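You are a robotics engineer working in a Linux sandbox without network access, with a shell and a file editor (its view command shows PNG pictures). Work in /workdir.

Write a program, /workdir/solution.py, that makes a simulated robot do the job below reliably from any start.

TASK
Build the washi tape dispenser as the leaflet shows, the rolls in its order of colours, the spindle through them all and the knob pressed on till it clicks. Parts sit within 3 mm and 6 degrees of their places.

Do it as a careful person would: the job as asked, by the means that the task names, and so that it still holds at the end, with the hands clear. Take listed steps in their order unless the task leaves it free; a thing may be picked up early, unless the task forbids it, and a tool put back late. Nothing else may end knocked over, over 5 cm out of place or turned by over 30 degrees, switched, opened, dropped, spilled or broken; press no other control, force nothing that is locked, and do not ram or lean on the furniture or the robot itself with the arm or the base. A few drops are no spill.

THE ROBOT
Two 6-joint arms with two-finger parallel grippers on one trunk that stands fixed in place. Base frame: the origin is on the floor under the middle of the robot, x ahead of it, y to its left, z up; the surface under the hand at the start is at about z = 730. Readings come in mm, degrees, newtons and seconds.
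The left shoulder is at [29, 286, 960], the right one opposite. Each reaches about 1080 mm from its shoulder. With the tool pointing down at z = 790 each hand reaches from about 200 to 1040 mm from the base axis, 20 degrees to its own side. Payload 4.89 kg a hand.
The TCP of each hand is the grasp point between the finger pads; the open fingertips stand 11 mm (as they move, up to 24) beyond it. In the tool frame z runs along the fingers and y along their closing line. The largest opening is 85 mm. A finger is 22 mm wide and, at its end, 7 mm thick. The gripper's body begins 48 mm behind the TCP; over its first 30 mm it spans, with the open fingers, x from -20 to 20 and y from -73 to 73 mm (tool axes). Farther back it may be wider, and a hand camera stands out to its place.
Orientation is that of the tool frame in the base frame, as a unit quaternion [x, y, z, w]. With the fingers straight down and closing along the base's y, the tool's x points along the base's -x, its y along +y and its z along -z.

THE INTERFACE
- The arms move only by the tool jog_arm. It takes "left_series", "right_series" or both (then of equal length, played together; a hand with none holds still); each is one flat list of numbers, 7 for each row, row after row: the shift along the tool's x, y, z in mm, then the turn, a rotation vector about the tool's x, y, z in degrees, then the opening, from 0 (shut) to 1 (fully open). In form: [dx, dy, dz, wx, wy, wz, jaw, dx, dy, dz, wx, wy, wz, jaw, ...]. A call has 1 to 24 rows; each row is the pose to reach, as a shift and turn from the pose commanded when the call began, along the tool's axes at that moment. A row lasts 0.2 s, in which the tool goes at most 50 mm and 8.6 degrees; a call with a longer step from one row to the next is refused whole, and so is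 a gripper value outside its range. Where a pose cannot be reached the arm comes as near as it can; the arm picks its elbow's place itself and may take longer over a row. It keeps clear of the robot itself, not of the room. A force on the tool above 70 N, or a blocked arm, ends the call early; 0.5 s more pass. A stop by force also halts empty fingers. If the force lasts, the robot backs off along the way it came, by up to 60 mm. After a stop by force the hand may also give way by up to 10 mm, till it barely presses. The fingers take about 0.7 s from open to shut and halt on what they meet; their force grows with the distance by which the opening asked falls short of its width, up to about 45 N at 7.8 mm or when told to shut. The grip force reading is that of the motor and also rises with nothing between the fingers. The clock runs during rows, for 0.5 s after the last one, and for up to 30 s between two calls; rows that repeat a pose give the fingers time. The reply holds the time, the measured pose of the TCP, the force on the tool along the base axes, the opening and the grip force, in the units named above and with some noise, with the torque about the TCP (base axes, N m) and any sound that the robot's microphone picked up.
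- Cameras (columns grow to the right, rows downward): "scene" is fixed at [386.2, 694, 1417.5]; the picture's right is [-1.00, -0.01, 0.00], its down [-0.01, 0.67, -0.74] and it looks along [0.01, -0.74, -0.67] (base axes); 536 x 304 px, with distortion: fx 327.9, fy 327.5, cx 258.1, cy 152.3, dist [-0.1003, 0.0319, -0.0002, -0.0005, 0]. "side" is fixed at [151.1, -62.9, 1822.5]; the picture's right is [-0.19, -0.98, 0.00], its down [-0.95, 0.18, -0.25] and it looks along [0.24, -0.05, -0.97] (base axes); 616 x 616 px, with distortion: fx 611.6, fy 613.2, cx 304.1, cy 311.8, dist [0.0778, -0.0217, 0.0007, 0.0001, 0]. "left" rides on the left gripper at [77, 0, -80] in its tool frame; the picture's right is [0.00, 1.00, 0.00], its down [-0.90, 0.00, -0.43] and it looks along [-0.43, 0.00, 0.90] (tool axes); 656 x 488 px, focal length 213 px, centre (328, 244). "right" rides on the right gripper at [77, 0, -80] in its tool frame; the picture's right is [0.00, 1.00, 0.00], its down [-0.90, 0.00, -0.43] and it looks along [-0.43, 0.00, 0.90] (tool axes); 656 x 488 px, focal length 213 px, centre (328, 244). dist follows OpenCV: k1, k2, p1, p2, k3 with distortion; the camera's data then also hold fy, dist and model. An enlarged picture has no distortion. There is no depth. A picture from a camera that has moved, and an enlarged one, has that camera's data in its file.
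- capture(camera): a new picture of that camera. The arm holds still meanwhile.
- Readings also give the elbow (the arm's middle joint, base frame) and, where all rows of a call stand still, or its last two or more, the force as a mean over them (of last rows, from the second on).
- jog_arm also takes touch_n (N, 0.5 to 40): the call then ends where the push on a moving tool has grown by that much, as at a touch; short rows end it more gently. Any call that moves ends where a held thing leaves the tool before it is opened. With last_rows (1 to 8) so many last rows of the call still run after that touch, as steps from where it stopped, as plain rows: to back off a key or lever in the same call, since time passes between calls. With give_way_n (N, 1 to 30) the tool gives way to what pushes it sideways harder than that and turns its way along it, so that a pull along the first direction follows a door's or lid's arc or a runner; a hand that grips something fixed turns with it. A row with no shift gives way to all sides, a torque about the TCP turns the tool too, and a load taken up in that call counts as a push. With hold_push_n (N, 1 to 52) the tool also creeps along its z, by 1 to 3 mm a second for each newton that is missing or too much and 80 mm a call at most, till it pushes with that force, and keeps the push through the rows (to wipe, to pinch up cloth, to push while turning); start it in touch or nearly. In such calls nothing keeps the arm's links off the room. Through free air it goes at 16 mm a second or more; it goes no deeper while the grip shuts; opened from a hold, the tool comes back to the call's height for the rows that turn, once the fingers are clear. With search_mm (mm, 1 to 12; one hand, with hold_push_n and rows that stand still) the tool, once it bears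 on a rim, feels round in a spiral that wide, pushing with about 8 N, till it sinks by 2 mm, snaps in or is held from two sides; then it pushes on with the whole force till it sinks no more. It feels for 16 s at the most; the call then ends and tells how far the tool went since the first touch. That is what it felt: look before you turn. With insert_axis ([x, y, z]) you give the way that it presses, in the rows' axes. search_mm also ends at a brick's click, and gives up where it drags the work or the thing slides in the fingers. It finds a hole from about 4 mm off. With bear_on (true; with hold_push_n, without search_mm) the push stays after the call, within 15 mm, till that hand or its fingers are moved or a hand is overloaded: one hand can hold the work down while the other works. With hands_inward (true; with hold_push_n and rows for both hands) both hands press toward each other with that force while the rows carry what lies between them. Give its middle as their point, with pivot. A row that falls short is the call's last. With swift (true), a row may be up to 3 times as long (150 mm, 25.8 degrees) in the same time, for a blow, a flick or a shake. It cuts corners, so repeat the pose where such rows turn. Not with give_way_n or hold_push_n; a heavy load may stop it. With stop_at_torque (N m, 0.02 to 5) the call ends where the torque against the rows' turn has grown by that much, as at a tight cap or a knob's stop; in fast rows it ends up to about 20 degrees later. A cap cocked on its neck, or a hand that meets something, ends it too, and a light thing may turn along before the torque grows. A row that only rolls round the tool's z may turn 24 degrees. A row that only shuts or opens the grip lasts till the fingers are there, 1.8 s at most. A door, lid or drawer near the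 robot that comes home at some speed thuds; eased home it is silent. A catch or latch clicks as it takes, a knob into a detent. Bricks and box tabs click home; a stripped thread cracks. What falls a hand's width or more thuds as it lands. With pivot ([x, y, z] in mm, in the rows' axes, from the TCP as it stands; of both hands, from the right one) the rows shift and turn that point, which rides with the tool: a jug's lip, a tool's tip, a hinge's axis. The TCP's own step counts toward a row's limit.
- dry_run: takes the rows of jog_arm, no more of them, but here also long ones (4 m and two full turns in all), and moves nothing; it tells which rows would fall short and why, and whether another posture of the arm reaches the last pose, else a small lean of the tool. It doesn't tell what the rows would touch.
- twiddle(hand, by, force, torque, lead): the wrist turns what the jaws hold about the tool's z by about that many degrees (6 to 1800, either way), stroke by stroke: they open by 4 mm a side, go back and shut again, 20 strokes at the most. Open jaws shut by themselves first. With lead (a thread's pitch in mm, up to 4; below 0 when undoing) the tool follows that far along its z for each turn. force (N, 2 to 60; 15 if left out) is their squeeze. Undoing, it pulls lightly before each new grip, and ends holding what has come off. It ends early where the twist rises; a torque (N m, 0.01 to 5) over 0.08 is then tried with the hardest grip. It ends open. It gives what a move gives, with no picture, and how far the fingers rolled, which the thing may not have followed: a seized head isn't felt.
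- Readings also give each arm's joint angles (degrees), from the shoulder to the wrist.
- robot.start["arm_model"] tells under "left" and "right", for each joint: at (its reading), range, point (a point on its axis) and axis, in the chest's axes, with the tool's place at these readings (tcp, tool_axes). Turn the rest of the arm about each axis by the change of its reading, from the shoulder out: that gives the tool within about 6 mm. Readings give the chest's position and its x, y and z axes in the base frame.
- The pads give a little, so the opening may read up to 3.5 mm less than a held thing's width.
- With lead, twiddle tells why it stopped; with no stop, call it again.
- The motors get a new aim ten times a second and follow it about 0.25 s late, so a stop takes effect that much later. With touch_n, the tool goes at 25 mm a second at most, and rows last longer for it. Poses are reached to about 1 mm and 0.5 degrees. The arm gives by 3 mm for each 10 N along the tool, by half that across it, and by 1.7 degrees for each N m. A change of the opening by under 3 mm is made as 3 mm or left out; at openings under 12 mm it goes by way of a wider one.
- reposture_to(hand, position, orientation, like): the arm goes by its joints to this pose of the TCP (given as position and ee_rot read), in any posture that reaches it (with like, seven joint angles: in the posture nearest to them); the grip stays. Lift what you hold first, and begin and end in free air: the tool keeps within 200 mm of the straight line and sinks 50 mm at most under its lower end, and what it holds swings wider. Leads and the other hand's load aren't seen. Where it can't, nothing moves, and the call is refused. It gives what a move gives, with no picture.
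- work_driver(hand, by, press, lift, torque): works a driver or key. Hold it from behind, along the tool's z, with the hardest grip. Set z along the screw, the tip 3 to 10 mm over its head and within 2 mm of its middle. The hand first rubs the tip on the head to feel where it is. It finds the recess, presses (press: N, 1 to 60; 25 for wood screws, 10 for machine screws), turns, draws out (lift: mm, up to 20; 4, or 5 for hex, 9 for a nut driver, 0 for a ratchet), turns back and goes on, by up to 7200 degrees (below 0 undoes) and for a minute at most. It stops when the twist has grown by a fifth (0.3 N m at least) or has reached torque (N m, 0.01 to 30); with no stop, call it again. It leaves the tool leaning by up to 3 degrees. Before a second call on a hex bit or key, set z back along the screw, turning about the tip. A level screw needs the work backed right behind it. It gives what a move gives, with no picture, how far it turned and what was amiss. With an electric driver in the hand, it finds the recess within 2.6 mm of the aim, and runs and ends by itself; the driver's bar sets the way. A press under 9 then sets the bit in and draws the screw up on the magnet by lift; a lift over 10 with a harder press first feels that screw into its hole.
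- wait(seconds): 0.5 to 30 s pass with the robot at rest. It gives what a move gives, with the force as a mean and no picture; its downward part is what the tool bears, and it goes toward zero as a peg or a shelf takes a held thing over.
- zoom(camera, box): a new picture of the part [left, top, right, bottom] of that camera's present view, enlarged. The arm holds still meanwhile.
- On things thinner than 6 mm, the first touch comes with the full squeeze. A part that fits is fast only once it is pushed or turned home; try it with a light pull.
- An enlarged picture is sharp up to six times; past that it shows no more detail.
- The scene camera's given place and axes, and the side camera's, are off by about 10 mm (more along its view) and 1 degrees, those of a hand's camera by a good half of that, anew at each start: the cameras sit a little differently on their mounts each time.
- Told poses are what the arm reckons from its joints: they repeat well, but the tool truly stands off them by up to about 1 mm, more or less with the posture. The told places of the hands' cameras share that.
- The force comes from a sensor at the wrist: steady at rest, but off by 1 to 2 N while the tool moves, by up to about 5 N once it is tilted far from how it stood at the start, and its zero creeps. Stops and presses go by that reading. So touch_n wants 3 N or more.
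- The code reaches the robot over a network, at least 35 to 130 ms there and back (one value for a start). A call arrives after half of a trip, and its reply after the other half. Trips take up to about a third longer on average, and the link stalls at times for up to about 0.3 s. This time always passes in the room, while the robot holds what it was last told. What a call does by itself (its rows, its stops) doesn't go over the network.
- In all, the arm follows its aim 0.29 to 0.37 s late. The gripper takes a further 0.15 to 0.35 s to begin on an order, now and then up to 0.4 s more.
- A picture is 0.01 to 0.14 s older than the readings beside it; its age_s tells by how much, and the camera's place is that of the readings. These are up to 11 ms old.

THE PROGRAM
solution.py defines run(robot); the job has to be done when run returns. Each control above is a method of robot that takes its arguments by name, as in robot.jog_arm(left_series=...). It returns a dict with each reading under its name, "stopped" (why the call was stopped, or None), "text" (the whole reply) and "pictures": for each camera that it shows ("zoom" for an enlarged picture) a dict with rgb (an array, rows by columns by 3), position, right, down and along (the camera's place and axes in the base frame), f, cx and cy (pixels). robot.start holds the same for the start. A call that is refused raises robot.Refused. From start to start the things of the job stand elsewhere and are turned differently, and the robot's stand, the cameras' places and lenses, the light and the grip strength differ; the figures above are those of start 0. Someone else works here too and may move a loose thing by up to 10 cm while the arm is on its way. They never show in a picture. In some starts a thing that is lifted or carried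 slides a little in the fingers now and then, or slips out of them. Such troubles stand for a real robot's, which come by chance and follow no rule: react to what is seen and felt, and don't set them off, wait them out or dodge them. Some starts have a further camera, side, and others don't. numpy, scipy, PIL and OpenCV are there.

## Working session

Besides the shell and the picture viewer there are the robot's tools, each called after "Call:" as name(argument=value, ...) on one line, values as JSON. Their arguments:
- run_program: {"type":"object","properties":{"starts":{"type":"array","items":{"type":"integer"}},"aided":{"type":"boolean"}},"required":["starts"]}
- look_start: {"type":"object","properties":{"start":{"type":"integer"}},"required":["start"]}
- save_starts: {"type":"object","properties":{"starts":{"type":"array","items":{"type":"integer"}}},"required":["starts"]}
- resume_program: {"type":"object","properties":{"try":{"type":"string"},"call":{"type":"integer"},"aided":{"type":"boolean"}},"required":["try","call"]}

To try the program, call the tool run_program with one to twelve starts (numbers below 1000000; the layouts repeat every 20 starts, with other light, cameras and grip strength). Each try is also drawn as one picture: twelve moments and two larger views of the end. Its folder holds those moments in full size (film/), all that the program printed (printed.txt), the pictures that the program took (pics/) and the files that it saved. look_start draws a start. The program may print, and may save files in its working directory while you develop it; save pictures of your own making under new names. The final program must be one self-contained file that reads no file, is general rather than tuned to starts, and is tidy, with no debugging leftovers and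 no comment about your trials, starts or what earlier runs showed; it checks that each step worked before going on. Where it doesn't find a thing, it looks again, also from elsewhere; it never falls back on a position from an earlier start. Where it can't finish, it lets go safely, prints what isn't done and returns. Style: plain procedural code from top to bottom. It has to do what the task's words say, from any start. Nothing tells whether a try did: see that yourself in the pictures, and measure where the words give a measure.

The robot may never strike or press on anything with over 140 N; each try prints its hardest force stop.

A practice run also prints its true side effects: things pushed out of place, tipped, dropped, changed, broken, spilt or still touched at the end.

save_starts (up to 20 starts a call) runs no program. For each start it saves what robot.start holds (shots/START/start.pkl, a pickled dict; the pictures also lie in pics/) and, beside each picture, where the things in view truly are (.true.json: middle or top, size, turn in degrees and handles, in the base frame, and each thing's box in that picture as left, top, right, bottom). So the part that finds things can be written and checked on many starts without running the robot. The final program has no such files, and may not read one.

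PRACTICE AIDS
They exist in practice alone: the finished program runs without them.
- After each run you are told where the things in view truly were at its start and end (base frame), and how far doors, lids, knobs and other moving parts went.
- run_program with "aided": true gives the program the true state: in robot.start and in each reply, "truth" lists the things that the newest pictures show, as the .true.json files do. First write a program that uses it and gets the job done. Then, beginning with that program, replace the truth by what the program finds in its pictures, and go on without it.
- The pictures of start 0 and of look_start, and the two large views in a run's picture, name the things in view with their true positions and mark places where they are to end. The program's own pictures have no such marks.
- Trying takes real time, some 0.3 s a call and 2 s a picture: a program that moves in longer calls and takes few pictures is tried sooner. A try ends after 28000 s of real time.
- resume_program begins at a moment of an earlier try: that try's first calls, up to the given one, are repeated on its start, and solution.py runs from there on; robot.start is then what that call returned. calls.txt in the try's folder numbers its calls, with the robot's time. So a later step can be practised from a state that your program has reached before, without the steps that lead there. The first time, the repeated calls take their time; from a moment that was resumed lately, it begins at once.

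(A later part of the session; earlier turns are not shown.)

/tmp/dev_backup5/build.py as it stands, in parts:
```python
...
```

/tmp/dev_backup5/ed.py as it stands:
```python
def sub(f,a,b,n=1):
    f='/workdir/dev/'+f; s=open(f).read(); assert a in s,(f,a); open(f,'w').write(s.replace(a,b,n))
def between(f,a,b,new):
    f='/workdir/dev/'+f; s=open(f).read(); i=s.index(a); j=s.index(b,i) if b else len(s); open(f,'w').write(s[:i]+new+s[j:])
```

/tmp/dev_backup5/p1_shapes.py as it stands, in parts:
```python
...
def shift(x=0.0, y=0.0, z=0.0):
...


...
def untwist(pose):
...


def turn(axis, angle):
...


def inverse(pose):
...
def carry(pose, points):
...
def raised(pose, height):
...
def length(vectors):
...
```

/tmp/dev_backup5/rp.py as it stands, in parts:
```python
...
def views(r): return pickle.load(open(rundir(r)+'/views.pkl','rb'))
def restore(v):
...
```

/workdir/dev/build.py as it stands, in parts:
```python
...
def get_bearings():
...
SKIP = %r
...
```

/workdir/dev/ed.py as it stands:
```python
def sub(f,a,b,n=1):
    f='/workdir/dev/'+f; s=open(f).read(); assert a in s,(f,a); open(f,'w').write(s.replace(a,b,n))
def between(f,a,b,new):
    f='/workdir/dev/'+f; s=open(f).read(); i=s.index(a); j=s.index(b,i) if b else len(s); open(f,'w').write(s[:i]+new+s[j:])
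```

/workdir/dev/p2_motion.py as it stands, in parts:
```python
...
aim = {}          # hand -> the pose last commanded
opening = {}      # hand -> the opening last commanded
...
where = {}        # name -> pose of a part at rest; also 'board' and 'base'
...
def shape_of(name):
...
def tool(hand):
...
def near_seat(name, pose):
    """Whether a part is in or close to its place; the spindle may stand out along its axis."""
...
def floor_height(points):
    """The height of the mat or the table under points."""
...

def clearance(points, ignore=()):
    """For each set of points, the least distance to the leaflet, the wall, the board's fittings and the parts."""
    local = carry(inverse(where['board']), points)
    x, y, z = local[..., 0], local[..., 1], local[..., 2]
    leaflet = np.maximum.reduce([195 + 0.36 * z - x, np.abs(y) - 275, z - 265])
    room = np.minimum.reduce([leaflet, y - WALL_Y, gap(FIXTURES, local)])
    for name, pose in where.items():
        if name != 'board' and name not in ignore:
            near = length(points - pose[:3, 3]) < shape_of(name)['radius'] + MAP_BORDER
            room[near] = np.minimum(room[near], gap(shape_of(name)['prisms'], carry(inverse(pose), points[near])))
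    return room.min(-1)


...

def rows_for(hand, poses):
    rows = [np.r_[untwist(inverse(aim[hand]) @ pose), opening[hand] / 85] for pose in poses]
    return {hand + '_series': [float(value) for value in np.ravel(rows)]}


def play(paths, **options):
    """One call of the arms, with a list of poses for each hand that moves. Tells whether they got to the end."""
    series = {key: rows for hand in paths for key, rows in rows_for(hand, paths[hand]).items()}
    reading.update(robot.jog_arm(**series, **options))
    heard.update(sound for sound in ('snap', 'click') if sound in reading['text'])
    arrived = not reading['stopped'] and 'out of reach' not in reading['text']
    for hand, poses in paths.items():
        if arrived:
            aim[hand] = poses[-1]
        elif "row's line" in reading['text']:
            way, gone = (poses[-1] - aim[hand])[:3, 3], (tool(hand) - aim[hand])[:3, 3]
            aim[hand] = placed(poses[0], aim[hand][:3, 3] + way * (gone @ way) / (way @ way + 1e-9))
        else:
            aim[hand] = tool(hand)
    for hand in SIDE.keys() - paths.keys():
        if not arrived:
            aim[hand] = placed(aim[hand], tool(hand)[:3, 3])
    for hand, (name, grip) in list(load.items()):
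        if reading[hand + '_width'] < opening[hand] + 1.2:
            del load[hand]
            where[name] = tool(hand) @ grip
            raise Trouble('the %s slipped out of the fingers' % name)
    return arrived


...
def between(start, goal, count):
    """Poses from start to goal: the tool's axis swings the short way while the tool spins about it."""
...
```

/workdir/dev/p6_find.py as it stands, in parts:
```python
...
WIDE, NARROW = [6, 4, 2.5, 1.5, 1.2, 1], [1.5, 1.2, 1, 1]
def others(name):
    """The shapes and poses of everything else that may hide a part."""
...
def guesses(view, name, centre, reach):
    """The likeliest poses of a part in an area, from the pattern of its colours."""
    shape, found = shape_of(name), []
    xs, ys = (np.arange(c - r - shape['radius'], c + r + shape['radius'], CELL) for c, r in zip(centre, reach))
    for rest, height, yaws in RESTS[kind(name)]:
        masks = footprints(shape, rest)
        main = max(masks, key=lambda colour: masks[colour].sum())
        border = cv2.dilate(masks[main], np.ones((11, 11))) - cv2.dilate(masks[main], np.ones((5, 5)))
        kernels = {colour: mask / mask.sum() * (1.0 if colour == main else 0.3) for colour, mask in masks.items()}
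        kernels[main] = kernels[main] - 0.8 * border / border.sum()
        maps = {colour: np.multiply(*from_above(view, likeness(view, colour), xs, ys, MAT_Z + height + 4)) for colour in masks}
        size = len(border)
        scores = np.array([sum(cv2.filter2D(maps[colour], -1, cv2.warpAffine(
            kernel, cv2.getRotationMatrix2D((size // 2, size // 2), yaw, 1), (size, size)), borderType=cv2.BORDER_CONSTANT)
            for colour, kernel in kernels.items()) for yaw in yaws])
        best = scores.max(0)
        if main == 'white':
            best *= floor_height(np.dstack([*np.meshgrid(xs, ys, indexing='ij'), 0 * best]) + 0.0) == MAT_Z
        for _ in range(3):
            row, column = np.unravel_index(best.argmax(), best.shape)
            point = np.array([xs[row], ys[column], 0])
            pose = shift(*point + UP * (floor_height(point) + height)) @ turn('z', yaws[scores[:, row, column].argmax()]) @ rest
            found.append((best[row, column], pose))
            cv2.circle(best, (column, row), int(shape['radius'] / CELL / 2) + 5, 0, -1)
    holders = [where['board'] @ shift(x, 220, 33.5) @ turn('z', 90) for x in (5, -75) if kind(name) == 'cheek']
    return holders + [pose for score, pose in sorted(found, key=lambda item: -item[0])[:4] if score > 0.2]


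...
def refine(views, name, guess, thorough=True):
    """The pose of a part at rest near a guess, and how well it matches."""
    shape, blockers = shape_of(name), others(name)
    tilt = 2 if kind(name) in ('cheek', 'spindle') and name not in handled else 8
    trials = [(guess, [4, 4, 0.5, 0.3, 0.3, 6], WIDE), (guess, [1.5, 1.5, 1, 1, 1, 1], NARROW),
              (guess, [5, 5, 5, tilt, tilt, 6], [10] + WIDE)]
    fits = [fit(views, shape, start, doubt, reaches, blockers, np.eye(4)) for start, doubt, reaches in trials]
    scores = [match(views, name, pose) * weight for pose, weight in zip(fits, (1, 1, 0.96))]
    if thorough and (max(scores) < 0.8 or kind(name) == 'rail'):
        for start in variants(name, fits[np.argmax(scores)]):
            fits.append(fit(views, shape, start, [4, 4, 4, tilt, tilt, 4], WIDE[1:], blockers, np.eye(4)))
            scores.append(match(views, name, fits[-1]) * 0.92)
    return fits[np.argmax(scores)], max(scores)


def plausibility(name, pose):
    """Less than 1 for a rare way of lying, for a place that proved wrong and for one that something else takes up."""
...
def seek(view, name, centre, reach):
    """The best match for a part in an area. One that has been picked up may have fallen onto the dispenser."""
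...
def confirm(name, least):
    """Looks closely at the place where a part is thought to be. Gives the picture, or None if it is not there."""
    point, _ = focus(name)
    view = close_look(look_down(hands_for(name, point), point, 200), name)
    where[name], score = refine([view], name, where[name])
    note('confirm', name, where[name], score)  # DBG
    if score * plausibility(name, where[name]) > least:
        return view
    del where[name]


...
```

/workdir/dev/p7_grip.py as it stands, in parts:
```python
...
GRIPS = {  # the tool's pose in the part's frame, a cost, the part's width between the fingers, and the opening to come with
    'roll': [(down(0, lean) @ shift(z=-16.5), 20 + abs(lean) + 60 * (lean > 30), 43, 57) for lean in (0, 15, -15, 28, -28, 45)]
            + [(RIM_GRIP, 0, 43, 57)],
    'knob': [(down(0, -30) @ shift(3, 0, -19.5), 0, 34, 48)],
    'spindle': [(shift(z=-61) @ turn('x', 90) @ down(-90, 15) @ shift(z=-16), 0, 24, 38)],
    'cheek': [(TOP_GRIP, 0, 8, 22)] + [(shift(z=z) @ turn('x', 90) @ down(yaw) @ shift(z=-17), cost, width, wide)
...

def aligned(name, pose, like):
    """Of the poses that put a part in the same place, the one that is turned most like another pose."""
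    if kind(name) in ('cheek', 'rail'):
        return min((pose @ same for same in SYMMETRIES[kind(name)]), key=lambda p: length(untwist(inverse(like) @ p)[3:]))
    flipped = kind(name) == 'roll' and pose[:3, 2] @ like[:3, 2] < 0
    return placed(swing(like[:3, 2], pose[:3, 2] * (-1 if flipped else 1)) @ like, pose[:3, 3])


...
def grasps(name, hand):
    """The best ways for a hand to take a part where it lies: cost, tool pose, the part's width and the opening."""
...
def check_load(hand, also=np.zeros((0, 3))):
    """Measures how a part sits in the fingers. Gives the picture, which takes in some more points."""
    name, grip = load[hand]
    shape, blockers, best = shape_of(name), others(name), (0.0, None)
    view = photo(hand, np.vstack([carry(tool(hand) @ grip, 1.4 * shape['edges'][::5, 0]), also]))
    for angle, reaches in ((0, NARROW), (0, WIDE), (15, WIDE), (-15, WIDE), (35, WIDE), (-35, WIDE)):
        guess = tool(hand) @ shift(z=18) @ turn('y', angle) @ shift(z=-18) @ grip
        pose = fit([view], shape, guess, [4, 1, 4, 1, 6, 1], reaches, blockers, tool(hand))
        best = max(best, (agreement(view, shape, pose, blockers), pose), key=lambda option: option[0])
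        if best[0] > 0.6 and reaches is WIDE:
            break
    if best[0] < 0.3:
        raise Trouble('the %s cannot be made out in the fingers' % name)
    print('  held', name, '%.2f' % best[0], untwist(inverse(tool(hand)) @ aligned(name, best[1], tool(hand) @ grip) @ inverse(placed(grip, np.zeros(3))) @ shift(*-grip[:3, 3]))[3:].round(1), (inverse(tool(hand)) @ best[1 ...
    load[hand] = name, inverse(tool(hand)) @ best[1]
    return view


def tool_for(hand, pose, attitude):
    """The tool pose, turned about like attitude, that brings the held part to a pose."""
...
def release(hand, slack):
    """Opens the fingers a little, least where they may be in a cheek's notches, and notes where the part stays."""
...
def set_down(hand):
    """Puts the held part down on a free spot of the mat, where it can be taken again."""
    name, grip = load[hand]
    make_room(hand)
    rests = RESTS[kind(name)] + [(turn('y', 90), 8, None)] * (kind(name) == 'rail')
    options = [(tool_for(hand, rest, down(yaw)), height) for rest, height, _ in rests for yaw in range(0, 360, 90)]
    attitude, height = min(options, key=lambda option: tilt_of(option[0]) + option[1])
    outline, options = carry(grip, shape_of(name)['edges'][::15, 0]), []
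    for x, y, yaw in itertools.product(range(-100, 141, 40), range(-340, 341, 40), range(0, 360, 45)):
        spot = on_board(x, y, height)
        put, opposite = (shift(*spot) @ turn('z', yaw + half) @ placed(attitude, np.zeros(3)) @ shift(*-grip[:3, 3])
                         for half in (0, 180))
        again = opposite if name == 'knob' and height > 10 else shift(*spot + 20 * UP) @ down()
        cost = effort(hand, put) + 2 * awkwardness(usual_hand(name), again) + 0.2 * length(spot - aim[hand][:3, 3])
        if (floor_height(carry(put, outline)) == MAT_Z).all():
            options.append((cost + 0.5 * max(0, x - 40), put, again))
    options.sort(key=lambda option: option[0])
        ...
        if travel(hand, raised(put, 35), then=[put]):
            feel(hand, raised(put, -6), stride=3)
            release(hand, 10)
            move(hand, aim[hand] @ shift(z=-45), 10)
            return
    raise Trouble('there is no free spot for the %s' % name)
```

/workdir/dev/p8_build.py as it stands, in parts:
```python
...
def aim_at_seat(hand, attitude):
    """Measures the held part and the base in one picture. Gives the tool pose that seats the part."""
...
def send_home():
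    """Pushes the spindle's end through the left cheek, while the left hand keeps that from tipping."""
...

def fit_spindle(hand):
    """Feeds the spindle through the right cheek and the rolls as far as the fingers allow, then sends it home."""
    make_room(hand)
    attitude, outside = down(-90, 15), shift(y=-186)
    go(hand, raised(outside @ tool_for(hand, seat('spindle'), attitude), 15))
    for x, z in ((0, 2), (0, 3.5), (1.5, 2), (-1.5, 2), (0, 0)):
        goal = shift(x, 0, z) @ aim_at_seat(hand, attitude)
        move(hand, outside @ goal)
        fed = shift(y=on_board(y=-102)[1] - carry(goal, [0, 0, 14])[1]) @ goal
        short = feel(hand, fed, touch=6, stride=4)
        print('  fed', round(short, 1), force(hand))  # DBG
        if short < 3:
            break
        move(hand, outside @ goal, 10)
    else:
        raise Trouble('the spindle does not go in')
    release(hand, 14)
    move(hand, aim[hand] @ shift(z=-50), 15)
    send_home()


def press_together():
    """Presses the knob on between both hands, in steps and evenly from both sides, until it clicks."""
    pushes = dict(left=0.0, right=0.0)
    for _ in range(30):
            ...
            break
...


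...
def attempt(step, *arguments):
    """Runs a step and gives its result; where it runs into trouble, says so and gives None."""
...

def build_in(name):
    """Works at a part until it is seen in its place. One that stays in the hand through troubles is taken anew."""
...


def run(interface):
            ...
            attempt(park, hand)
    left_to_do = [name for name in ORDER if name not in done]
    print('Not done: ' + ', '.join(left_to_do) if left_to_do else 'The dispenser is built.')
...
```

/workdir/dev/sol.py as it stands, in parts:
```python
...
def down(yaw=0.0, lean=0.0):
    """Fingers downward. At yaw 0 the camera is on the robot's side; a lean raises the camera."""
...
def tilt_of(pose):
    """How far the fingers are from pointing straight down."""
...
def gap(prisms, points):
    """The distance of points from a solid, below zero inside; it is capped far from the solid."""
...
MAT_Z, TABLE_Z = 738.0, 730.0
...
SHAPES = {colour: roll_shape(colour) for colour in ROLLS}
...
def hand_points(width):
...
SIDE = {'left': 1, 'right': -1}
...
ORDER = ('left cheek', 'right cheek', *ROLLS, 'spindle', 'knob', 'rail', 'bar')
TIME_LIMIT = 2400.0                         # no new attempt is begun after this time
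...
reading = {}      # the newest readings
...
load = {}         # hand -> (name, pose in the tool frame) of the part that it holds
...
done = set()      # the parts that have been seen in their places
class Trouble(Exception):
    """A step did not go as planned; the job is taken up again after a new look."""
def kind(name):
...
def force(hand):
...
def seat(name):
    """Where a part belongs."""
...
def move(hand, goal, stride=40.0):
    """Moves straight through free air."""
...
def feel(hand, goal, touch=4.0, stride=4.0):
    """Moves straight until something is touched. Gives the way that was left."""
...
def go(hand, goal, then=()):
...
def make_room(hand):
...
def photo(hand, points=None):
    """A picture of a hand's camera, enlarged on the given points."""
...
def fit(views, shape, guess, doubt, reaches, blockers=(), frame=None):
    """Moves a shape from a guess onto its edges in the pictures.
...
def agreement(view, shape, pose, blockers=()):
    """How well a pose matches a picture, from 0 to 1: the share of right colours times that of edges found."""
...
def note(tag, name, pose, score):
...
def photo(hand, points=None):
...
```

```bash
cd /workdir; sed -n 16,45p runs/019_start11/trace.txt | cut -c1-150; echo; sed -n 180,205p runs/019_start2/trace.txt | cut -c1-150; echo; sed -n 16,50p runs/019_start4/trace.txt | cut -c1-150
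```

```text
  confirm left cheek 0.87 [390.1 149.4 771.2] tilt 0 [ 0.1 -0.6  5.2] t86 v13 c50
  hover left cheek 0.97 [390.  149.4 771.7] tilt 0 [-0.  -0.6  5.7] t90 v14 c53
  took left cheek left 8.1 [-0.2 -0.   0.3 -0.1  0.2  0.1] tilt 0
  held left cheek 0.81 [-0.1  0.7  0. ] [ 1.1 -0.1 28.8] [-0.2  0.  28.8]
  base [-0.   0.3  0.4 -0.  -0.  -0.1] 0.83
  lower left cheek 0 [0.3 0.2 0.3] [-0.8 -0.8  0. ]
  confirm left cheek 0.96 [465.5   6.2 779.7] tilt 0 [-0.5 -0.8  5.7] t111 v16 c70
  seated? left cheek [0.7 0.3 0.3] [-0.1 -0.1  0. ]
  confirm right cheek 0.88 [470.  149.3 771.5] tilt 0 [-0.  -0.7  5.5] t113 v17 c73
  hover right cheek 0.98 [470.  149.3 771.5] tilt 0 [-0.  -0.7  5.5] t117 v18 c76
  took right cheek left 8.1 [-0.2 -0.1  0.3 -0.2  0.   0.3] tilt 0
DROP right cheek [469.9, 149.7, 820.3] c83
127 s: the right cheek slipped out of the fingers
  confirm right cheek 0.71 [469.7 149.4 791.5] tilt 0 [-0.3 -0.6 24.5] t128 v19 c86
  seated? right cheek [  5.2 296.5  12.1] [  0.   -0.2 -89.8]
  hover right cheek 0.71 [469.8 148.5 785.8] tilt 7 [-0.2 -1.5 18.8] t131 v20 c89
  took right cheek left 8.1 [-0.7 -0.4 -0.1 -0.1  0.2  0.1] tilt 7
   >> call 94 ['stopped in row 3 (left hand): the held thing left the tool; the commanded pose is now the measured one']
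139 s: the right cheek slipped out of the fingers
  confirm right cheek 0.54 [470.3 150.1 814.9] tilt 15 [ 0.3  2.1 47.9] t141 v21 c97
  seated? right cheek [  5.8 297.3  35.5] [ 11.7 -11.6  88. ]
  hover right cheek 0.46 [470.5 152.3 813.6] tilt 37 [ 0.5  4.3 46.6] t143 v22 c100
153 s: the fingers did not get hold of the right cheek
  confirm right cheek 0.49 [470.5 152.7 813.4] tilt 38 [ 0.5  4.7 46.4] t155 v23 c109
  seated? right cheek [  6.1 299.9  33.9] [ 30.8 -27.8  85.4]
  hover right cheek 0.49 [471.3 151.2 812.6] tilt 29 [ 1.3  3.2 45.6] t158 v24 c112
168 s: the fingers did not get hold of the right cheek
  confirm right cheek 0.60 [470.7 150.7 812.4] tilt 13 [ 0.7  2.7 45.4] t170 v25 c121
  seated? right cheek [  6.2 297.8  33. ] [11.9 -7.7 88.7]
  hover right cheek 0.28 [470.8 150.4 812.5] tilt 13 [ 0.8  2.4 45.5] t172 v26 c124

  seated? knob [ 0.3  2.7 -0.1] [-2.5  1.8  0. ]
  confirm rail 0.88 [668.4 367.5 745.9] tilt 2 [-0.6 -0.5 -2.1] t792 v87 c528
  hover rail 0.84 [668.4 367.5 745.9] tilt 2 [-0.6 -0.5 -2.1] t795 v88 c531
  took rail left 10.0 [-0.   0.  -0.6  0.2  0.  -0.2] tilt 2
DROP rail [668.2, 368.1, 797.2] c538
807 s: the rail slipped out of the fingers
  confirm rail 0.50 [682.1 366.5 776.8] tilt 5 [-2.9 -1.5 32.8] t809 v89 c541
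  seated? rail [134.7 336.7 -15.1] [ 4.   3.2 -2.1]
  hover rail 0.52 [682.1 366.5 776.8] tilt 5 [-2.9 -1.5 32.8] t811 v90 c544
821 s: the fingers did not get hold of the rail
  confirm rail 0.58 [683.9 362.4 775.2] tilt 12 [-1.1 -5.6 31.2] t823 v91 c553
  seated? rail [136.6 332.6 -16.7] [11.7  3.  -1.9]
  hover rail 0.36 [683.6 362.3 775.1] tilt 14 [-1.4 -5.7 31.1] t825 v92 c556
825 s: the rail is no longer where it was
  confirm rail 0.62 [684.2 363.6 775.1] tilt 14 [-0.8 -4.4 31.1] t828 v93 c559
  seated? rail [136.8 333.8 -16.8] [13.7 -0.2 -2.1]
  hover rail 0.60 [684.  362.6 775. ] tilt 14 [-1.  -5.4 31. ] t831 v94 c562
841 s: the fingers did not get hold of the rail
  confirm rail 0.63 [684.  363.9 775.1] tilt 14 [-1.  -4.1 31.1] t842 v95 c571
  seated? rail [136.6 334.1 -16.8] [13.7 -0.2 -2. ]
  hover rail 0.62 [684.  363.  775.1] tilt 14 [-1.  -5.  31.1] t845 v96 c574
855 s: the fingers did not get hold of the rail
  confirm rail 0.64 [684.2 363.8 775.1] tilt 14 [-0.8 -4.2 31.1] t857 v97 c583
  seated? rail [136.9 334.  -16.8] [13.7 -0.2 -2. ]
  hover rail 0.60 [683.9 362.4 775.1] tilt 14 [-1.1 -5.6 31.1] t859 v98 c586
869 s: the fingers did not get hold of the rail

  confirm left cheek 0.82 [389.4 200.2 771.4] tilt 0 [-0.6  0.2  5.4] t93 v13 c50
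  hover left cheek 0.93 [389.4 200.4 771.3] tilt 0 [-0.6  0.4  5.3] t96 v14 c53
  took left cheek left 7.9 [-0.5 -0.7  0.4 -0.2  0.1 -0.1] tilt 0
DROP left cheek [389.5, 201.0, 814.5] c60
107 s: the left arm was stopped
  held left cheek 0.56 [-0.2 -1.4 -0. ] [-0.4  0.1 29. ] [-0.5  0.  28.9]
  base [ 0.4  0.1  0.3 -0.  -0.  -0. ] 0.86
  lower left cheek 0 [ 0.1  0.7 15.3] [ 0.  -0.3  0.5]
  held left cheek 0.59 [-0.1 -0.2 -0.1] [-0.7  0.2 29.3] [-0.4  0.1 29. ]
  base [-0.1  0.4  0.2 -0.  -0.   0.1] 0.84
  lower left cheek 0.6 [ 0.3 -0.2 22.6] [ 0.4 -0.2  0.1]
  held left cheek 0.61 [-0.1 -0.2 -0. ] [-0.9  0.4 29.3] [-0.7  0.2 29.3]
  base [-0.   0.6  0.2 -0.  -0.   0.1] 0.82
  lower left cheek -0.6 [ 0.8 -0.1 21.8] [ 0.1 -0.2 -0.4]
  held left cheek 0.59 [-0.2 -0.5 -0.1] [-1.   0.2 29.6] [-0.9  0.4 29.3]
  base [-0.1  0.2  0.1 -0.  -0.   0.1] 0.84
  lower left cheek 1.2 [ 0.6 -0.5 21.9] [-0.1 -0.1 -0.2]
  held left cheek 0.61 [-0.1  0.2 -0. ] [-0.9  0.3 30. ] [-1.   0.2 29.6]
  base [-0.1  0.5  0.2 -0.  -0.   0.1] 0.84
  lower left cheek -1.2 [ 0.3 -0.4 23.6] [ 0.1 -0.7  0.4]
  held left cheek 0.62 [-0.1  0.  -0.1] [-0.8  0.4 30.1] [-0.9  0.3 30. ]
  base [-0.2  0.4  0.  -0.  -0.   0.1] 0.86
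  lower left cheek 1.8 [ 0.3 -0.3 13.7] [ 0.4 -0.5 -0.4]
   >> call 92 ['the left tool went since the first touch: [1.0, 0.2, -2.9]']
  searched left cheek [ 1.4 -0.5 10.1] [-2.6 -2.7  8.1]
  held left cheek 0.60 [-0.1 14.3 -0.1] [ 1.6  0.4 29.1] [-0.8  0.4 30.1]
  base [ 0.4  0.9  0.2 -0.  -0.  -0.2] 0.84
  lower left cheek -1.8 [ 0.1  0.6 25.5] [-0.5  1.   1.4]
167 s: the left cheek does not go into its place
  confirm left cheek 0.69 [406.  118.9 786.8] tilt 0 [-13.    0.9  20.8] t176 v22 c105
  seated? left cheek [-59.2  61.1   7.6] [ 0.2 -0.  -0.9]
  hover left cheek 0.71 [404.9 118.5 783.9] tilt 15 [-14.1   0.5  17.9] t178 v23 c108
  took left cheek left 7.9 [ 0.4  0.3 -0.  -0.3  0.2  0.1] tilt 15
  held left cheek 0.46 [  0.1 -35.9   0.3] [-2.5  0.6 27.4] [ 0.4 -0.  28.5]
  base [ 0.4  0.7  0.4 -0.  -0.  -0.2] 0.80
```

```bash
cd /workdir/dev; cat > /tmp/x.py <<'E'
from ed import *
between('p2_motion.py','def rows_for','def play','''def rows_for(hand, poses):
    """A hand's rows for a path. Past half a turn the rotation vector grows on instead of flipping."""
    rows, turned = [], np.zeros(3)
    for pose in poses:
        step = untwist(inverse(aim[hand]) @ pose)
        turned = min(step[3:], step[3:] * (1 - 360 / max(length(step[3:]), 1)), key=lambda vector: length(vector - turned))
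        rows += [*step[:3], *turned, opening[hand] / 85]
    return {hand + '_series': [float(value) for value in rows]}


''')
sub('p2_motion.py',"            where[name] = tool(hand) @ grip\n","            where[name] = fallen(name, tool(hand) @ grip)\n")
sub('p1_shapes.py' if 'def clearance' in open('p1_shapes.py').read() else 'p2_motion.py','def clearance(','''def fallen(name, pose):
    """The pose in which a part has dropped straight down onto the mat or the table."""
    points = carry(pose, shape_of(name)['edges'][:, 0])
    return raised(pose, (floor_height(points) - points[:, 2]).max())


def clearance(''')
sub('p6_find.py','''    where[name], score = refine([view], name, where[name])
    note''','''    found = [refine([view], name, where[name])]
    if name in handled and not near_seat(name, found[0][0]):
        found.append(seek(view, name, point[:2], (40, 40)))
    where[name], score = max(found, key=lambda item: item[1])
    note''')
between('p7_grip.py',"    shape, blockers, best = shape_of(name), others(name), (0.0, None)\n","    if best[0] < 0.3:",'''    shape, blockers = shape_of(name), others(name)
    view = photo(hand, np.vstack([carry(tool(hand) @ grip, 1.4 * shape['edges'][::5, 0]), also]))

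    def fitted(guess, reaches, weight):
        pose = fit([view], shape, guess, [4, 1, 4, 1, 6, 1], reaches, blockers, tool(hand))
        return weight * agreement(view, shape, pose, blockers), pose

    found = [fitted(tool(hand) @ grip, reaches, 1) for reaches in (NARROW, WIDE)]
    for x, z, angle in SLIDES:
        found.append(fitted(tool(hand) @ shift(x, 0, 18 + z) @ turn('y', angle) @ shift(z=-18) @ grip, WIDE, 0.93))
    found.append(fitted(max(found, key=lambda item: item[0])[1], WIDE[1:], 0.95))
    best = max(found, key=lambda item: item[0])
''')
sub('p7_grip.py','''

def aligned(''','''
SLIDES = [(0, z, angle) for z in (0, 5, 10, 15) for angle in (0, 15, -15, 35, -35)] + [(6, 0, 0), (-6, 0, 0), (0, -5, 0)]


def aligned(''')
E
PYTHONPATH=. python3 /tmp/x.py; cd ..; python3 dev/build.py; cat > /tmp/t1.py <<'E'
import sys,time; sys.path.insert(0,'/workdir/dev')
from rp import *
sol.robot=type('R',(),{'log':[0]})
def test(run,i,name):
    V=views(run); v=restore(V[i]); sol.photo=lambda *a:v; sol.look_down=lambda *a:v['hand']; t=time.time()
    print(run,i,where[name][:3,3].round(),end=' ')
    sol.confirm(name,0.4); print('    %.1fs'%(time.time()-t))
for a in [(16,19,'right cheek'),(16,35,'right cheek'),(11,19,'right cheek'),(11,21,'right cheek'),(2,89,'rail'),(2,93,'rail'),(4,22,'left cheek'),(2,22,'left cheek'),(10,89,'spindle')]: test(*a)
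def test2(run,i):
    V=views(run); v=restore(V[i]); sol.photo=lambda *a:v; t=time.time(); sol.check_load(v['hand']); print('    %.1fs'%(time.time()-t))
for r,i in [(10,15),(10,19),(10,22),(16,15),(16,21),(16,37),(10,30),(10,32),(10,93),(4,15),(4,24),(2,15)]: test2(r,i)
E
python3 /tmp/t1.py
```

```text
1582 lines
16 19 [419.  49. 794.]   confirm right cheek 0.95 [419.5  48.9 771.5] tilt 0  t142 v-1 c0
    0.7s
16 35 [314. -31. 784.]   confirm right cheek 0.89 [312.4 -31.9 771.5] tilt 0  t286 v-1 c0
    0.7s
11 19 [470. 149. 792.]   confirm right cheek 0.97 [469.6 149.4 771.5] tilt 0  t128 v-1 c0
    0.7s
11 21 [470. 148. 816.]   confirm right cheek 0.82 [469.5 147.7 771.5] tilt 0  t141 v-1 c0
    0.7s
2 89 [668. 367. 776.]   confirm rail 0.64 [684.8 368.3 744.7] tilt 4  t809 v-1 c0
    0.7s
2 93 [684. 362. 775.]   confirm rail 0.62 [684.2 363.6 775.1] tilt 14  t828 v-1 c0
    0.9s
4 22 [405. 121. 787.]   confirm left cheek 0.95 [418.8 118.8 771.4] tilt 1  t176 v-1 c0
    1.0s
2 22 [494. 170. 778.]   confirm left cheek 0.93 [496.  170.1 778.1] tilt 0  t175 v-1 c0
    0.4s
10 89 [472.   0. 835.]   confirm spindle 0.83 [468.4  -9.2 755. ] tilt 90  t696 v-1 c0
    1.0s
  held left cheek 0.82 [0.1 0.1 0.2] [-0.6  0.2 28.8] [-0.1  0.  28.9]
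    1.3s
  held right cheek 0.80 [ 0.  -0.1  0.3] [-0.4  0.5 36.1] [ 0.4  0.  28.2]
    1.3s
  held right cheek 0.77 [ 0.  -5.4  0. ] [-0.6  0.4 34.8] [-0.5  0.3 30.4]
    1.3s
  held left cheek 0.84 [-0.1  0.  -0.2] [ 0.2 -0.5 28.1] [-0.4  0.  28.3]
    1.4s
  held right cheek 0.87 [-0.1 -0.9  0. ] [ 0.9 -0.2 43.1] [ 0.2  0.  28.4]
    1.4s
  held right cheek 0.87 [-0.2 -5.2 -0.1] [-1.5 -0.3 39.1] [-0.5  0.  28.5]
    1.4s
  held pink 0.85 [ 0.  -0.1  0. ] [-0.6 -0.3 18.3] [ 0.3  0.  17.5]
    1.5s
  held pink 0.81 [-0.   0.7  0.1] [ 0.6  0.1 14.8] [ 2.1 -0.6 13.5]
    1.6s
  held spindle 0.95 [-0.1  1.1  0.2] [59.   0.3 31.6] [59.7 -0.  31.5]
    1.4s
  held left cheek 0.78 [-0.  0. -0.] [-0.3  0.2 43. ] [-0.5  0.  28.9]
    1.3s
  held left cheek 0.50 [0.1 5.1 0.4] [-4.8  0.6 31.1] [ 0.4 -0.  28.5]
    1.4s
  held left cheek 0.82 [-0.3 -0.2  0.2] [ 1.   0.4 38.3] [-0.2  0.  28.4]
    1.3s
```

```bash
cd /workdir/dev; cat > /tmp/x.py <<'E'
from ed import *
between('p6_find.py','def plausibility','def lifted','''def plausibility(name, pose):
    """Less than 1 for a rare way of lying, and for a place that proved wrong, is taken up or is in mid-air."""
    if name in handled and near_seat(name, pose):
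        return 1.0
    room = clearance(carry(pose, shape_of(name)['faces'][::7, :1]), [name])
    wrong = any(name == other and length(pose[:3, 3] - place[:3, 3]) < 25 for other, place in mistaken)
    twin = any(length(pose[:3, 3] - where[other][:3, 3]) < 12 for other in ORDER if other in where and other != name)
    if name in handled:
        odd = 0.75 ** (room.min() > 5 and pose[2, 3] > fallen(name, pose)[2, 3] + 3)
    else:
        odd = 0.6 ** (kind(name) in ('roll', 'knob') and abs(pose[2, 2]) < 0.6) * 0.6 ** (np.mean(room < -1) > 0.04)
    return odd * 0.7 ** wrong * 0.3 ** twin


''')
between('p6_find.py','    found = [refine([view], name, where[name])]','    del where[name]','''    pose, score = refine([view], name, where[name])
    found = [(pose, score * plausibility(name, pose))]
    if name in handled and not near_seat(name, pose):
        found.append(seek(view, name, point[:2], (40, 40)))
    where[name], score = max(found, key=lambda item: item[1])
    note('confirm', name, where[name], score)  # DBG
    if score > least:
        return view
''')
E
PYTHONPATH=. python3 /tmp/x.py; cd ..; python3 dev/build.py; python3 /tmp/t1.py | grep confirm; python3 dev/rp.py 2 89 22
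```

```text
1586 lines
16 19 [419.  49. 794.]   confirm right cheek 0.95 [419.5  48.9 771.5] tilt 0  t142 v-1 c0
16 35 [314. -31. 784.]   confirm right cheek 0.89 [312.4 -31.9 771.5] tilt 0  t286 v-1 c0
11 19 [470. 149. 792.]   confirm right cheek 0.97 [469.6 149.4 771.5] tilt 0  t128 v-1 c0
11 21 [470. 148. 816.]   confirm right cheek 0.82 [469.5 147.7 771.5] tilt 0  t141 v-1 c0
2 89 [668. 367. 776.]   confirm rail 0.64 [684.8 368.3 744.7] tilt 4  t809 v-1 c0
2 93 [684. 362. 775.]   confirm rail 0.47 [685.2 368.1 744. ] tilt 0  t828 v-1 c0
4 22 [405. 121. 787.]   confirm left cheek 0.95 [418.8 118.8 771.4] tilt 1  t176 v-1 c0
2 22 [494. 170. 778.]   confirm left cheek 0.77 [519.5 250.1 771.4] tilt 0  t175 v-1 c0
10 89 [472.   0. 835.]   confirm spindle 0.83 [468.4  -9.2 755. ] tilt 90  t696 v-1 c0
```

View /tmp/a.png

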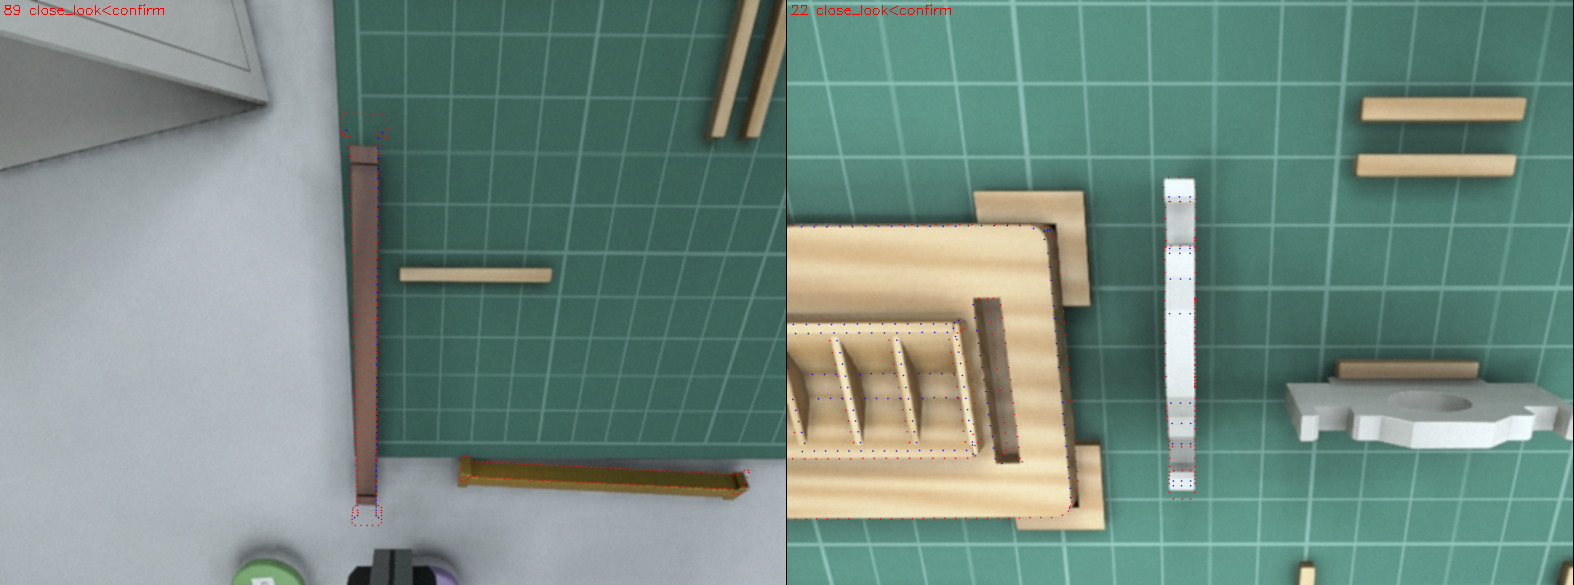

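```bash
cd /workdir/dev; cat > /tmp/x.py <<'E'
from ed import *
between('p6_find.py','    pose, score = refine([view], name, where[name])\n    found','    note(','''    starts = [where[name]]
    if name in handled and not near_seat(name, where[name]):
        starts.append(seek(view, name, point[:2], (40, 40))[0])
    found = [refine([view], name, start) for start in starts if start is not None]
    where[name], score = max(((pose, score * plausibility(name, pose)) for pose, score in found), key=lambda item: item[1])
''')
sub('p6_find.py','''    return holders + [''','''    holders = [pose for pose in holders if (np.abs(pose[:2, 3] - centre) < reach).all()]
    return holders + [''')
E
PYTHONPATH=. python3 /tmp/x.py; cd ..; python3 dev/build.py; python3 /tmp/t1.py | grep confirm; grep -h "survey.*cheek" runs/019_*/trace.txt
```

```text
1587 lines
16 19 [419.  49. 794.]   confirm right cheek 0.95 [419.5  48.9 771.6] tilt 0  t142 v-1 c0
16 35 [314. -31. 784.]   confirm right cheek 0.90 [312.3 -31.9 771.5] tilt 0  t286 v-1 c0
11 19 [470. 149. 792.]   confirm right cheek 0.97 [469.6 149.4 771.6] tilt 0  t128 v-1 c0
11 21 [470. 148. 816.]   confirm right cheek 0.83 [469.5 147.6 771.5] tilt 0  t141 v-1 c0
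2 89 [668. 367. 776.]   confirm rail 0.78 [685.1 368.3 742.9] tilt 87  t809 v-1 c0
2 93 [684. 362. 775.]   confirm rail 0.86 [685.  368.4 743. ] tilt 90  t828 v-1 c0
4 22 [405. 121. 787.]   confirm left cheek 0.96 [418.8 118.8 771.3] tilt 1  t176 v-1 c0
2 22 [494. 170. 778.]   confirm left cheek 0.95 [496.  170.  771.5] tilt 0  t175 v-1 c0
10 89 [472.   0. 835.]   confirm spindle 0.82 [468.4  -9.  755.1] tilt 90  t696 v-1 c0
  survey left cheek 0.56 [290. 250. 771.]
  survey right cheek 0.44 [369. 249. 771.]
  survey left cheek 0.5 [390. 149. 771.]
  survey right cheek 0.39 [470. 149. 772.]
  survey left cheek 0.48 [339.  49. 771.]
  survey right cheek 0.44 [420.  50. 772.]
  survey left cheek 0.49 [440. 250. 772.]
  survey right cheek 0.44 [680. 181. 771.]
  survey left cheek 0.5 [389. 200. 771.]
  survey right cheek 0.41 [469. 200. 772.]
  survey left cheek 0.5 [640. 249. 771.]
  survey right cheek 0.34 [721. 249. 771.]
  survey left cheek 0.51 [290.  49. 771.]
  survey right cheek 0.41 [370.  49. 772.]
  survey left cheek 0.56 [289. 199. 771.]
  survey right cheek 0.43 [370. 199. 771.]
```

```bash
cd /workdir/dev; cat > /tmp/x.py <<'E'
from ed import *
sub('p6_find.py','''        odd = 0.6 ** (kind(name) in ('roll', 'knob') and abs(pose[2, 2]) < 0.6) * 0.6 ** (np.mean(room < -1) > 0.04)
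''','''        rare = room.min() > 5 if kind(name) == 'cheek' else kind(name) in ('roll', 'knob') and abs(pose[2, 2]) < 0.6
        odd = 0.6 ** rare * 0.6 ** (np.mean(room < -1) > 0.04)
''')
sub('p7_grip.py',"(shift(z=-61) @ turn('x', 90) @ down(-90, 15) @ shift(z=-16), 0, 24, 38)","(shift(z=-56) @ turn('x', 90) @ down(-90, 30) @ shift(z=-16), 0, 24, 38)")
between('p8_build.py','def fit_spindle','def press_together','''def fit_spindle(hand):
    """Feeds the spindle through the right cheek and the rolls as far as the fingers allow, then sends it home."""
    make_room(hand)
    attitude = down(-90, 30)
    go(hand, tool_for(hand, seat('spindle') @ shift(z=-182), attitude))
    goal = aim_at_seat(hand, attitude)
    outside, fed = (shift(*seat('spindle')[:3, 2] * -distance) @ goal for distance in (182, 47))
    back = outside
    for x, z in ((0, 1), (0, 2.5), (0, -0.5), (1.5, 1), (-1.5, 1), (0, 4), (0, -2)):
        feel(hand, shift(x, 0, z) @ back, touch=8)
        short = feel(hand, shift(x, 0, z) @ fed, touch=6)
        print('  fed', x, z, round(short, 1), force(hand))  # DBG
        if short < 3:
            break
        back = shift(*seat('spindle')[:3, 2] * -(short + 8)) @ fed
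    else:
        if feel(hand, back, touch=8) + feel(hand, outside, touch=8) < 3:
            raise Trouble('the spindle does not go in')
    release(hand, 14)
    move(hand, aim[hand] @ shift(z=-50), 15)
    send_home()


''')
sub('p7_grip.py','''    raise Trouble('there is no free spot for the %s' % name)
''','''    raise Trouble('there is no free spot for the %s' % name)


def lay_down(hand, lowest):
    """Lowers the held part until it rests on something, and leaves it there."""
    feel(hand, lowest, stride=3)
    release(hand, 10)
    move(hand, aim[hand] @ shift(z=-45), 10)
''')
sub('p7_grip.py','''            feel(hand, raised(put, -6), stride=3)
            release(hand, 10)
            move(hand, aim[hand] @ shift(z=-45), 10)
            return
''','''            return lay_down(hand, raised(put, -6))
''')
between('p8_build.py','def build_in','    left_to_do','''def regain_bearings():
    """Finds the board anew, in case it has been shifted with all that lies on it."""
    old = where['board']
    get_bearings()
    where.update({name: where['board'] @ inverse(old) @ where[name] for name in ORDER if name in where})


def build_in(name):
    """Works at a part until it is seen in its place. One that stays in the hand through troubles is taken anew."""
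    if name in globals().get('SKIP', ()) and name in done: return SKIP.remove(name) or True  # DBG
    done.discard(name)
    troubles = 0
    for _ in range(12):
        if reading['time'] > TIME_LIMIT:
            break
        outcome = attempt(advance, name)
        if outcome:
            done.add(name)
            return True
        troubles = troubles + 1 if outcome is None else 0
        if troubles > 1 and load:
            attempt(set_down, next(iter(load)))
        if troubles == 4 and not load:
            attempt(regain_bearings)
    return False


def run(interface):
    global robot
    robot = interface
    reading.update(robot.start)
    if any(attempt(get_bearings) for _ in range(2)):
        attempt(survey)
        if all(build_in(name) for name in ORDER):
            attempt(put_right, ORDER[ORDER.index('spindle'):])
        for hand in list(load):
            attempt(set_down, hand)
        for hand in list(load):
            attempt(lay_down, hand, raised(aim[hand], TABLE_Z - aim[hand][2, 3]))
        for hand in SIDE:
            attempt(park, hand)
''')
E
PYTHONPATH=. python3 /tmp/x.py; cd ..; python3 dev/build.py; python3 - <<'E'
import sys; sys.path.insert(0,'/workdir/dev')
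from rp import *
np.set_printoptions(suppress=True,precision=1)
V=views(10); v=restore(V[87]); name='spindle'
for c,g,w,wi in grasps(name,'right')[:3]: print(round(c),untwist(g),tilt_of(g))
grip=GRIPS['spindle'][0][0]
sp=seat('spindle')@shift(z=-47); sol.load['right']=('spindle',inverse(grip)); t=tool_for('right',sp,down(-90,30))
P=carry(t,hand_points(24)); print('max y of hand',carry(inverse(where['base']),P[P[:,2]<800])[:,1].max(), 'head gap',gap(SHAPES['spindle']['prisms'][:1],carry(grip,hand_points(24))).min())
print(carry(inverse(where['base']),carry(t,[0,0,14])))
E
```

```text
1605 lines
27 [ 495.3  -31.1  769.8 -110.3 -110.4  -29.6] 30.08233739108541
59 [ 491.7  -31.1  769.3 -111.  -119.3  -46.1] 33.30109058641985
max y of hand -93.2715466453277 head gap 2.0999999046325684
[   0.  -107.5   42.2]
```

```bash
cd /workdir; sed -i 's/for distance in (182, 47)/for distance in (182, 42)/' dev/p8_build.py; python3 dev/build.py
```

```text
1605 lines
```

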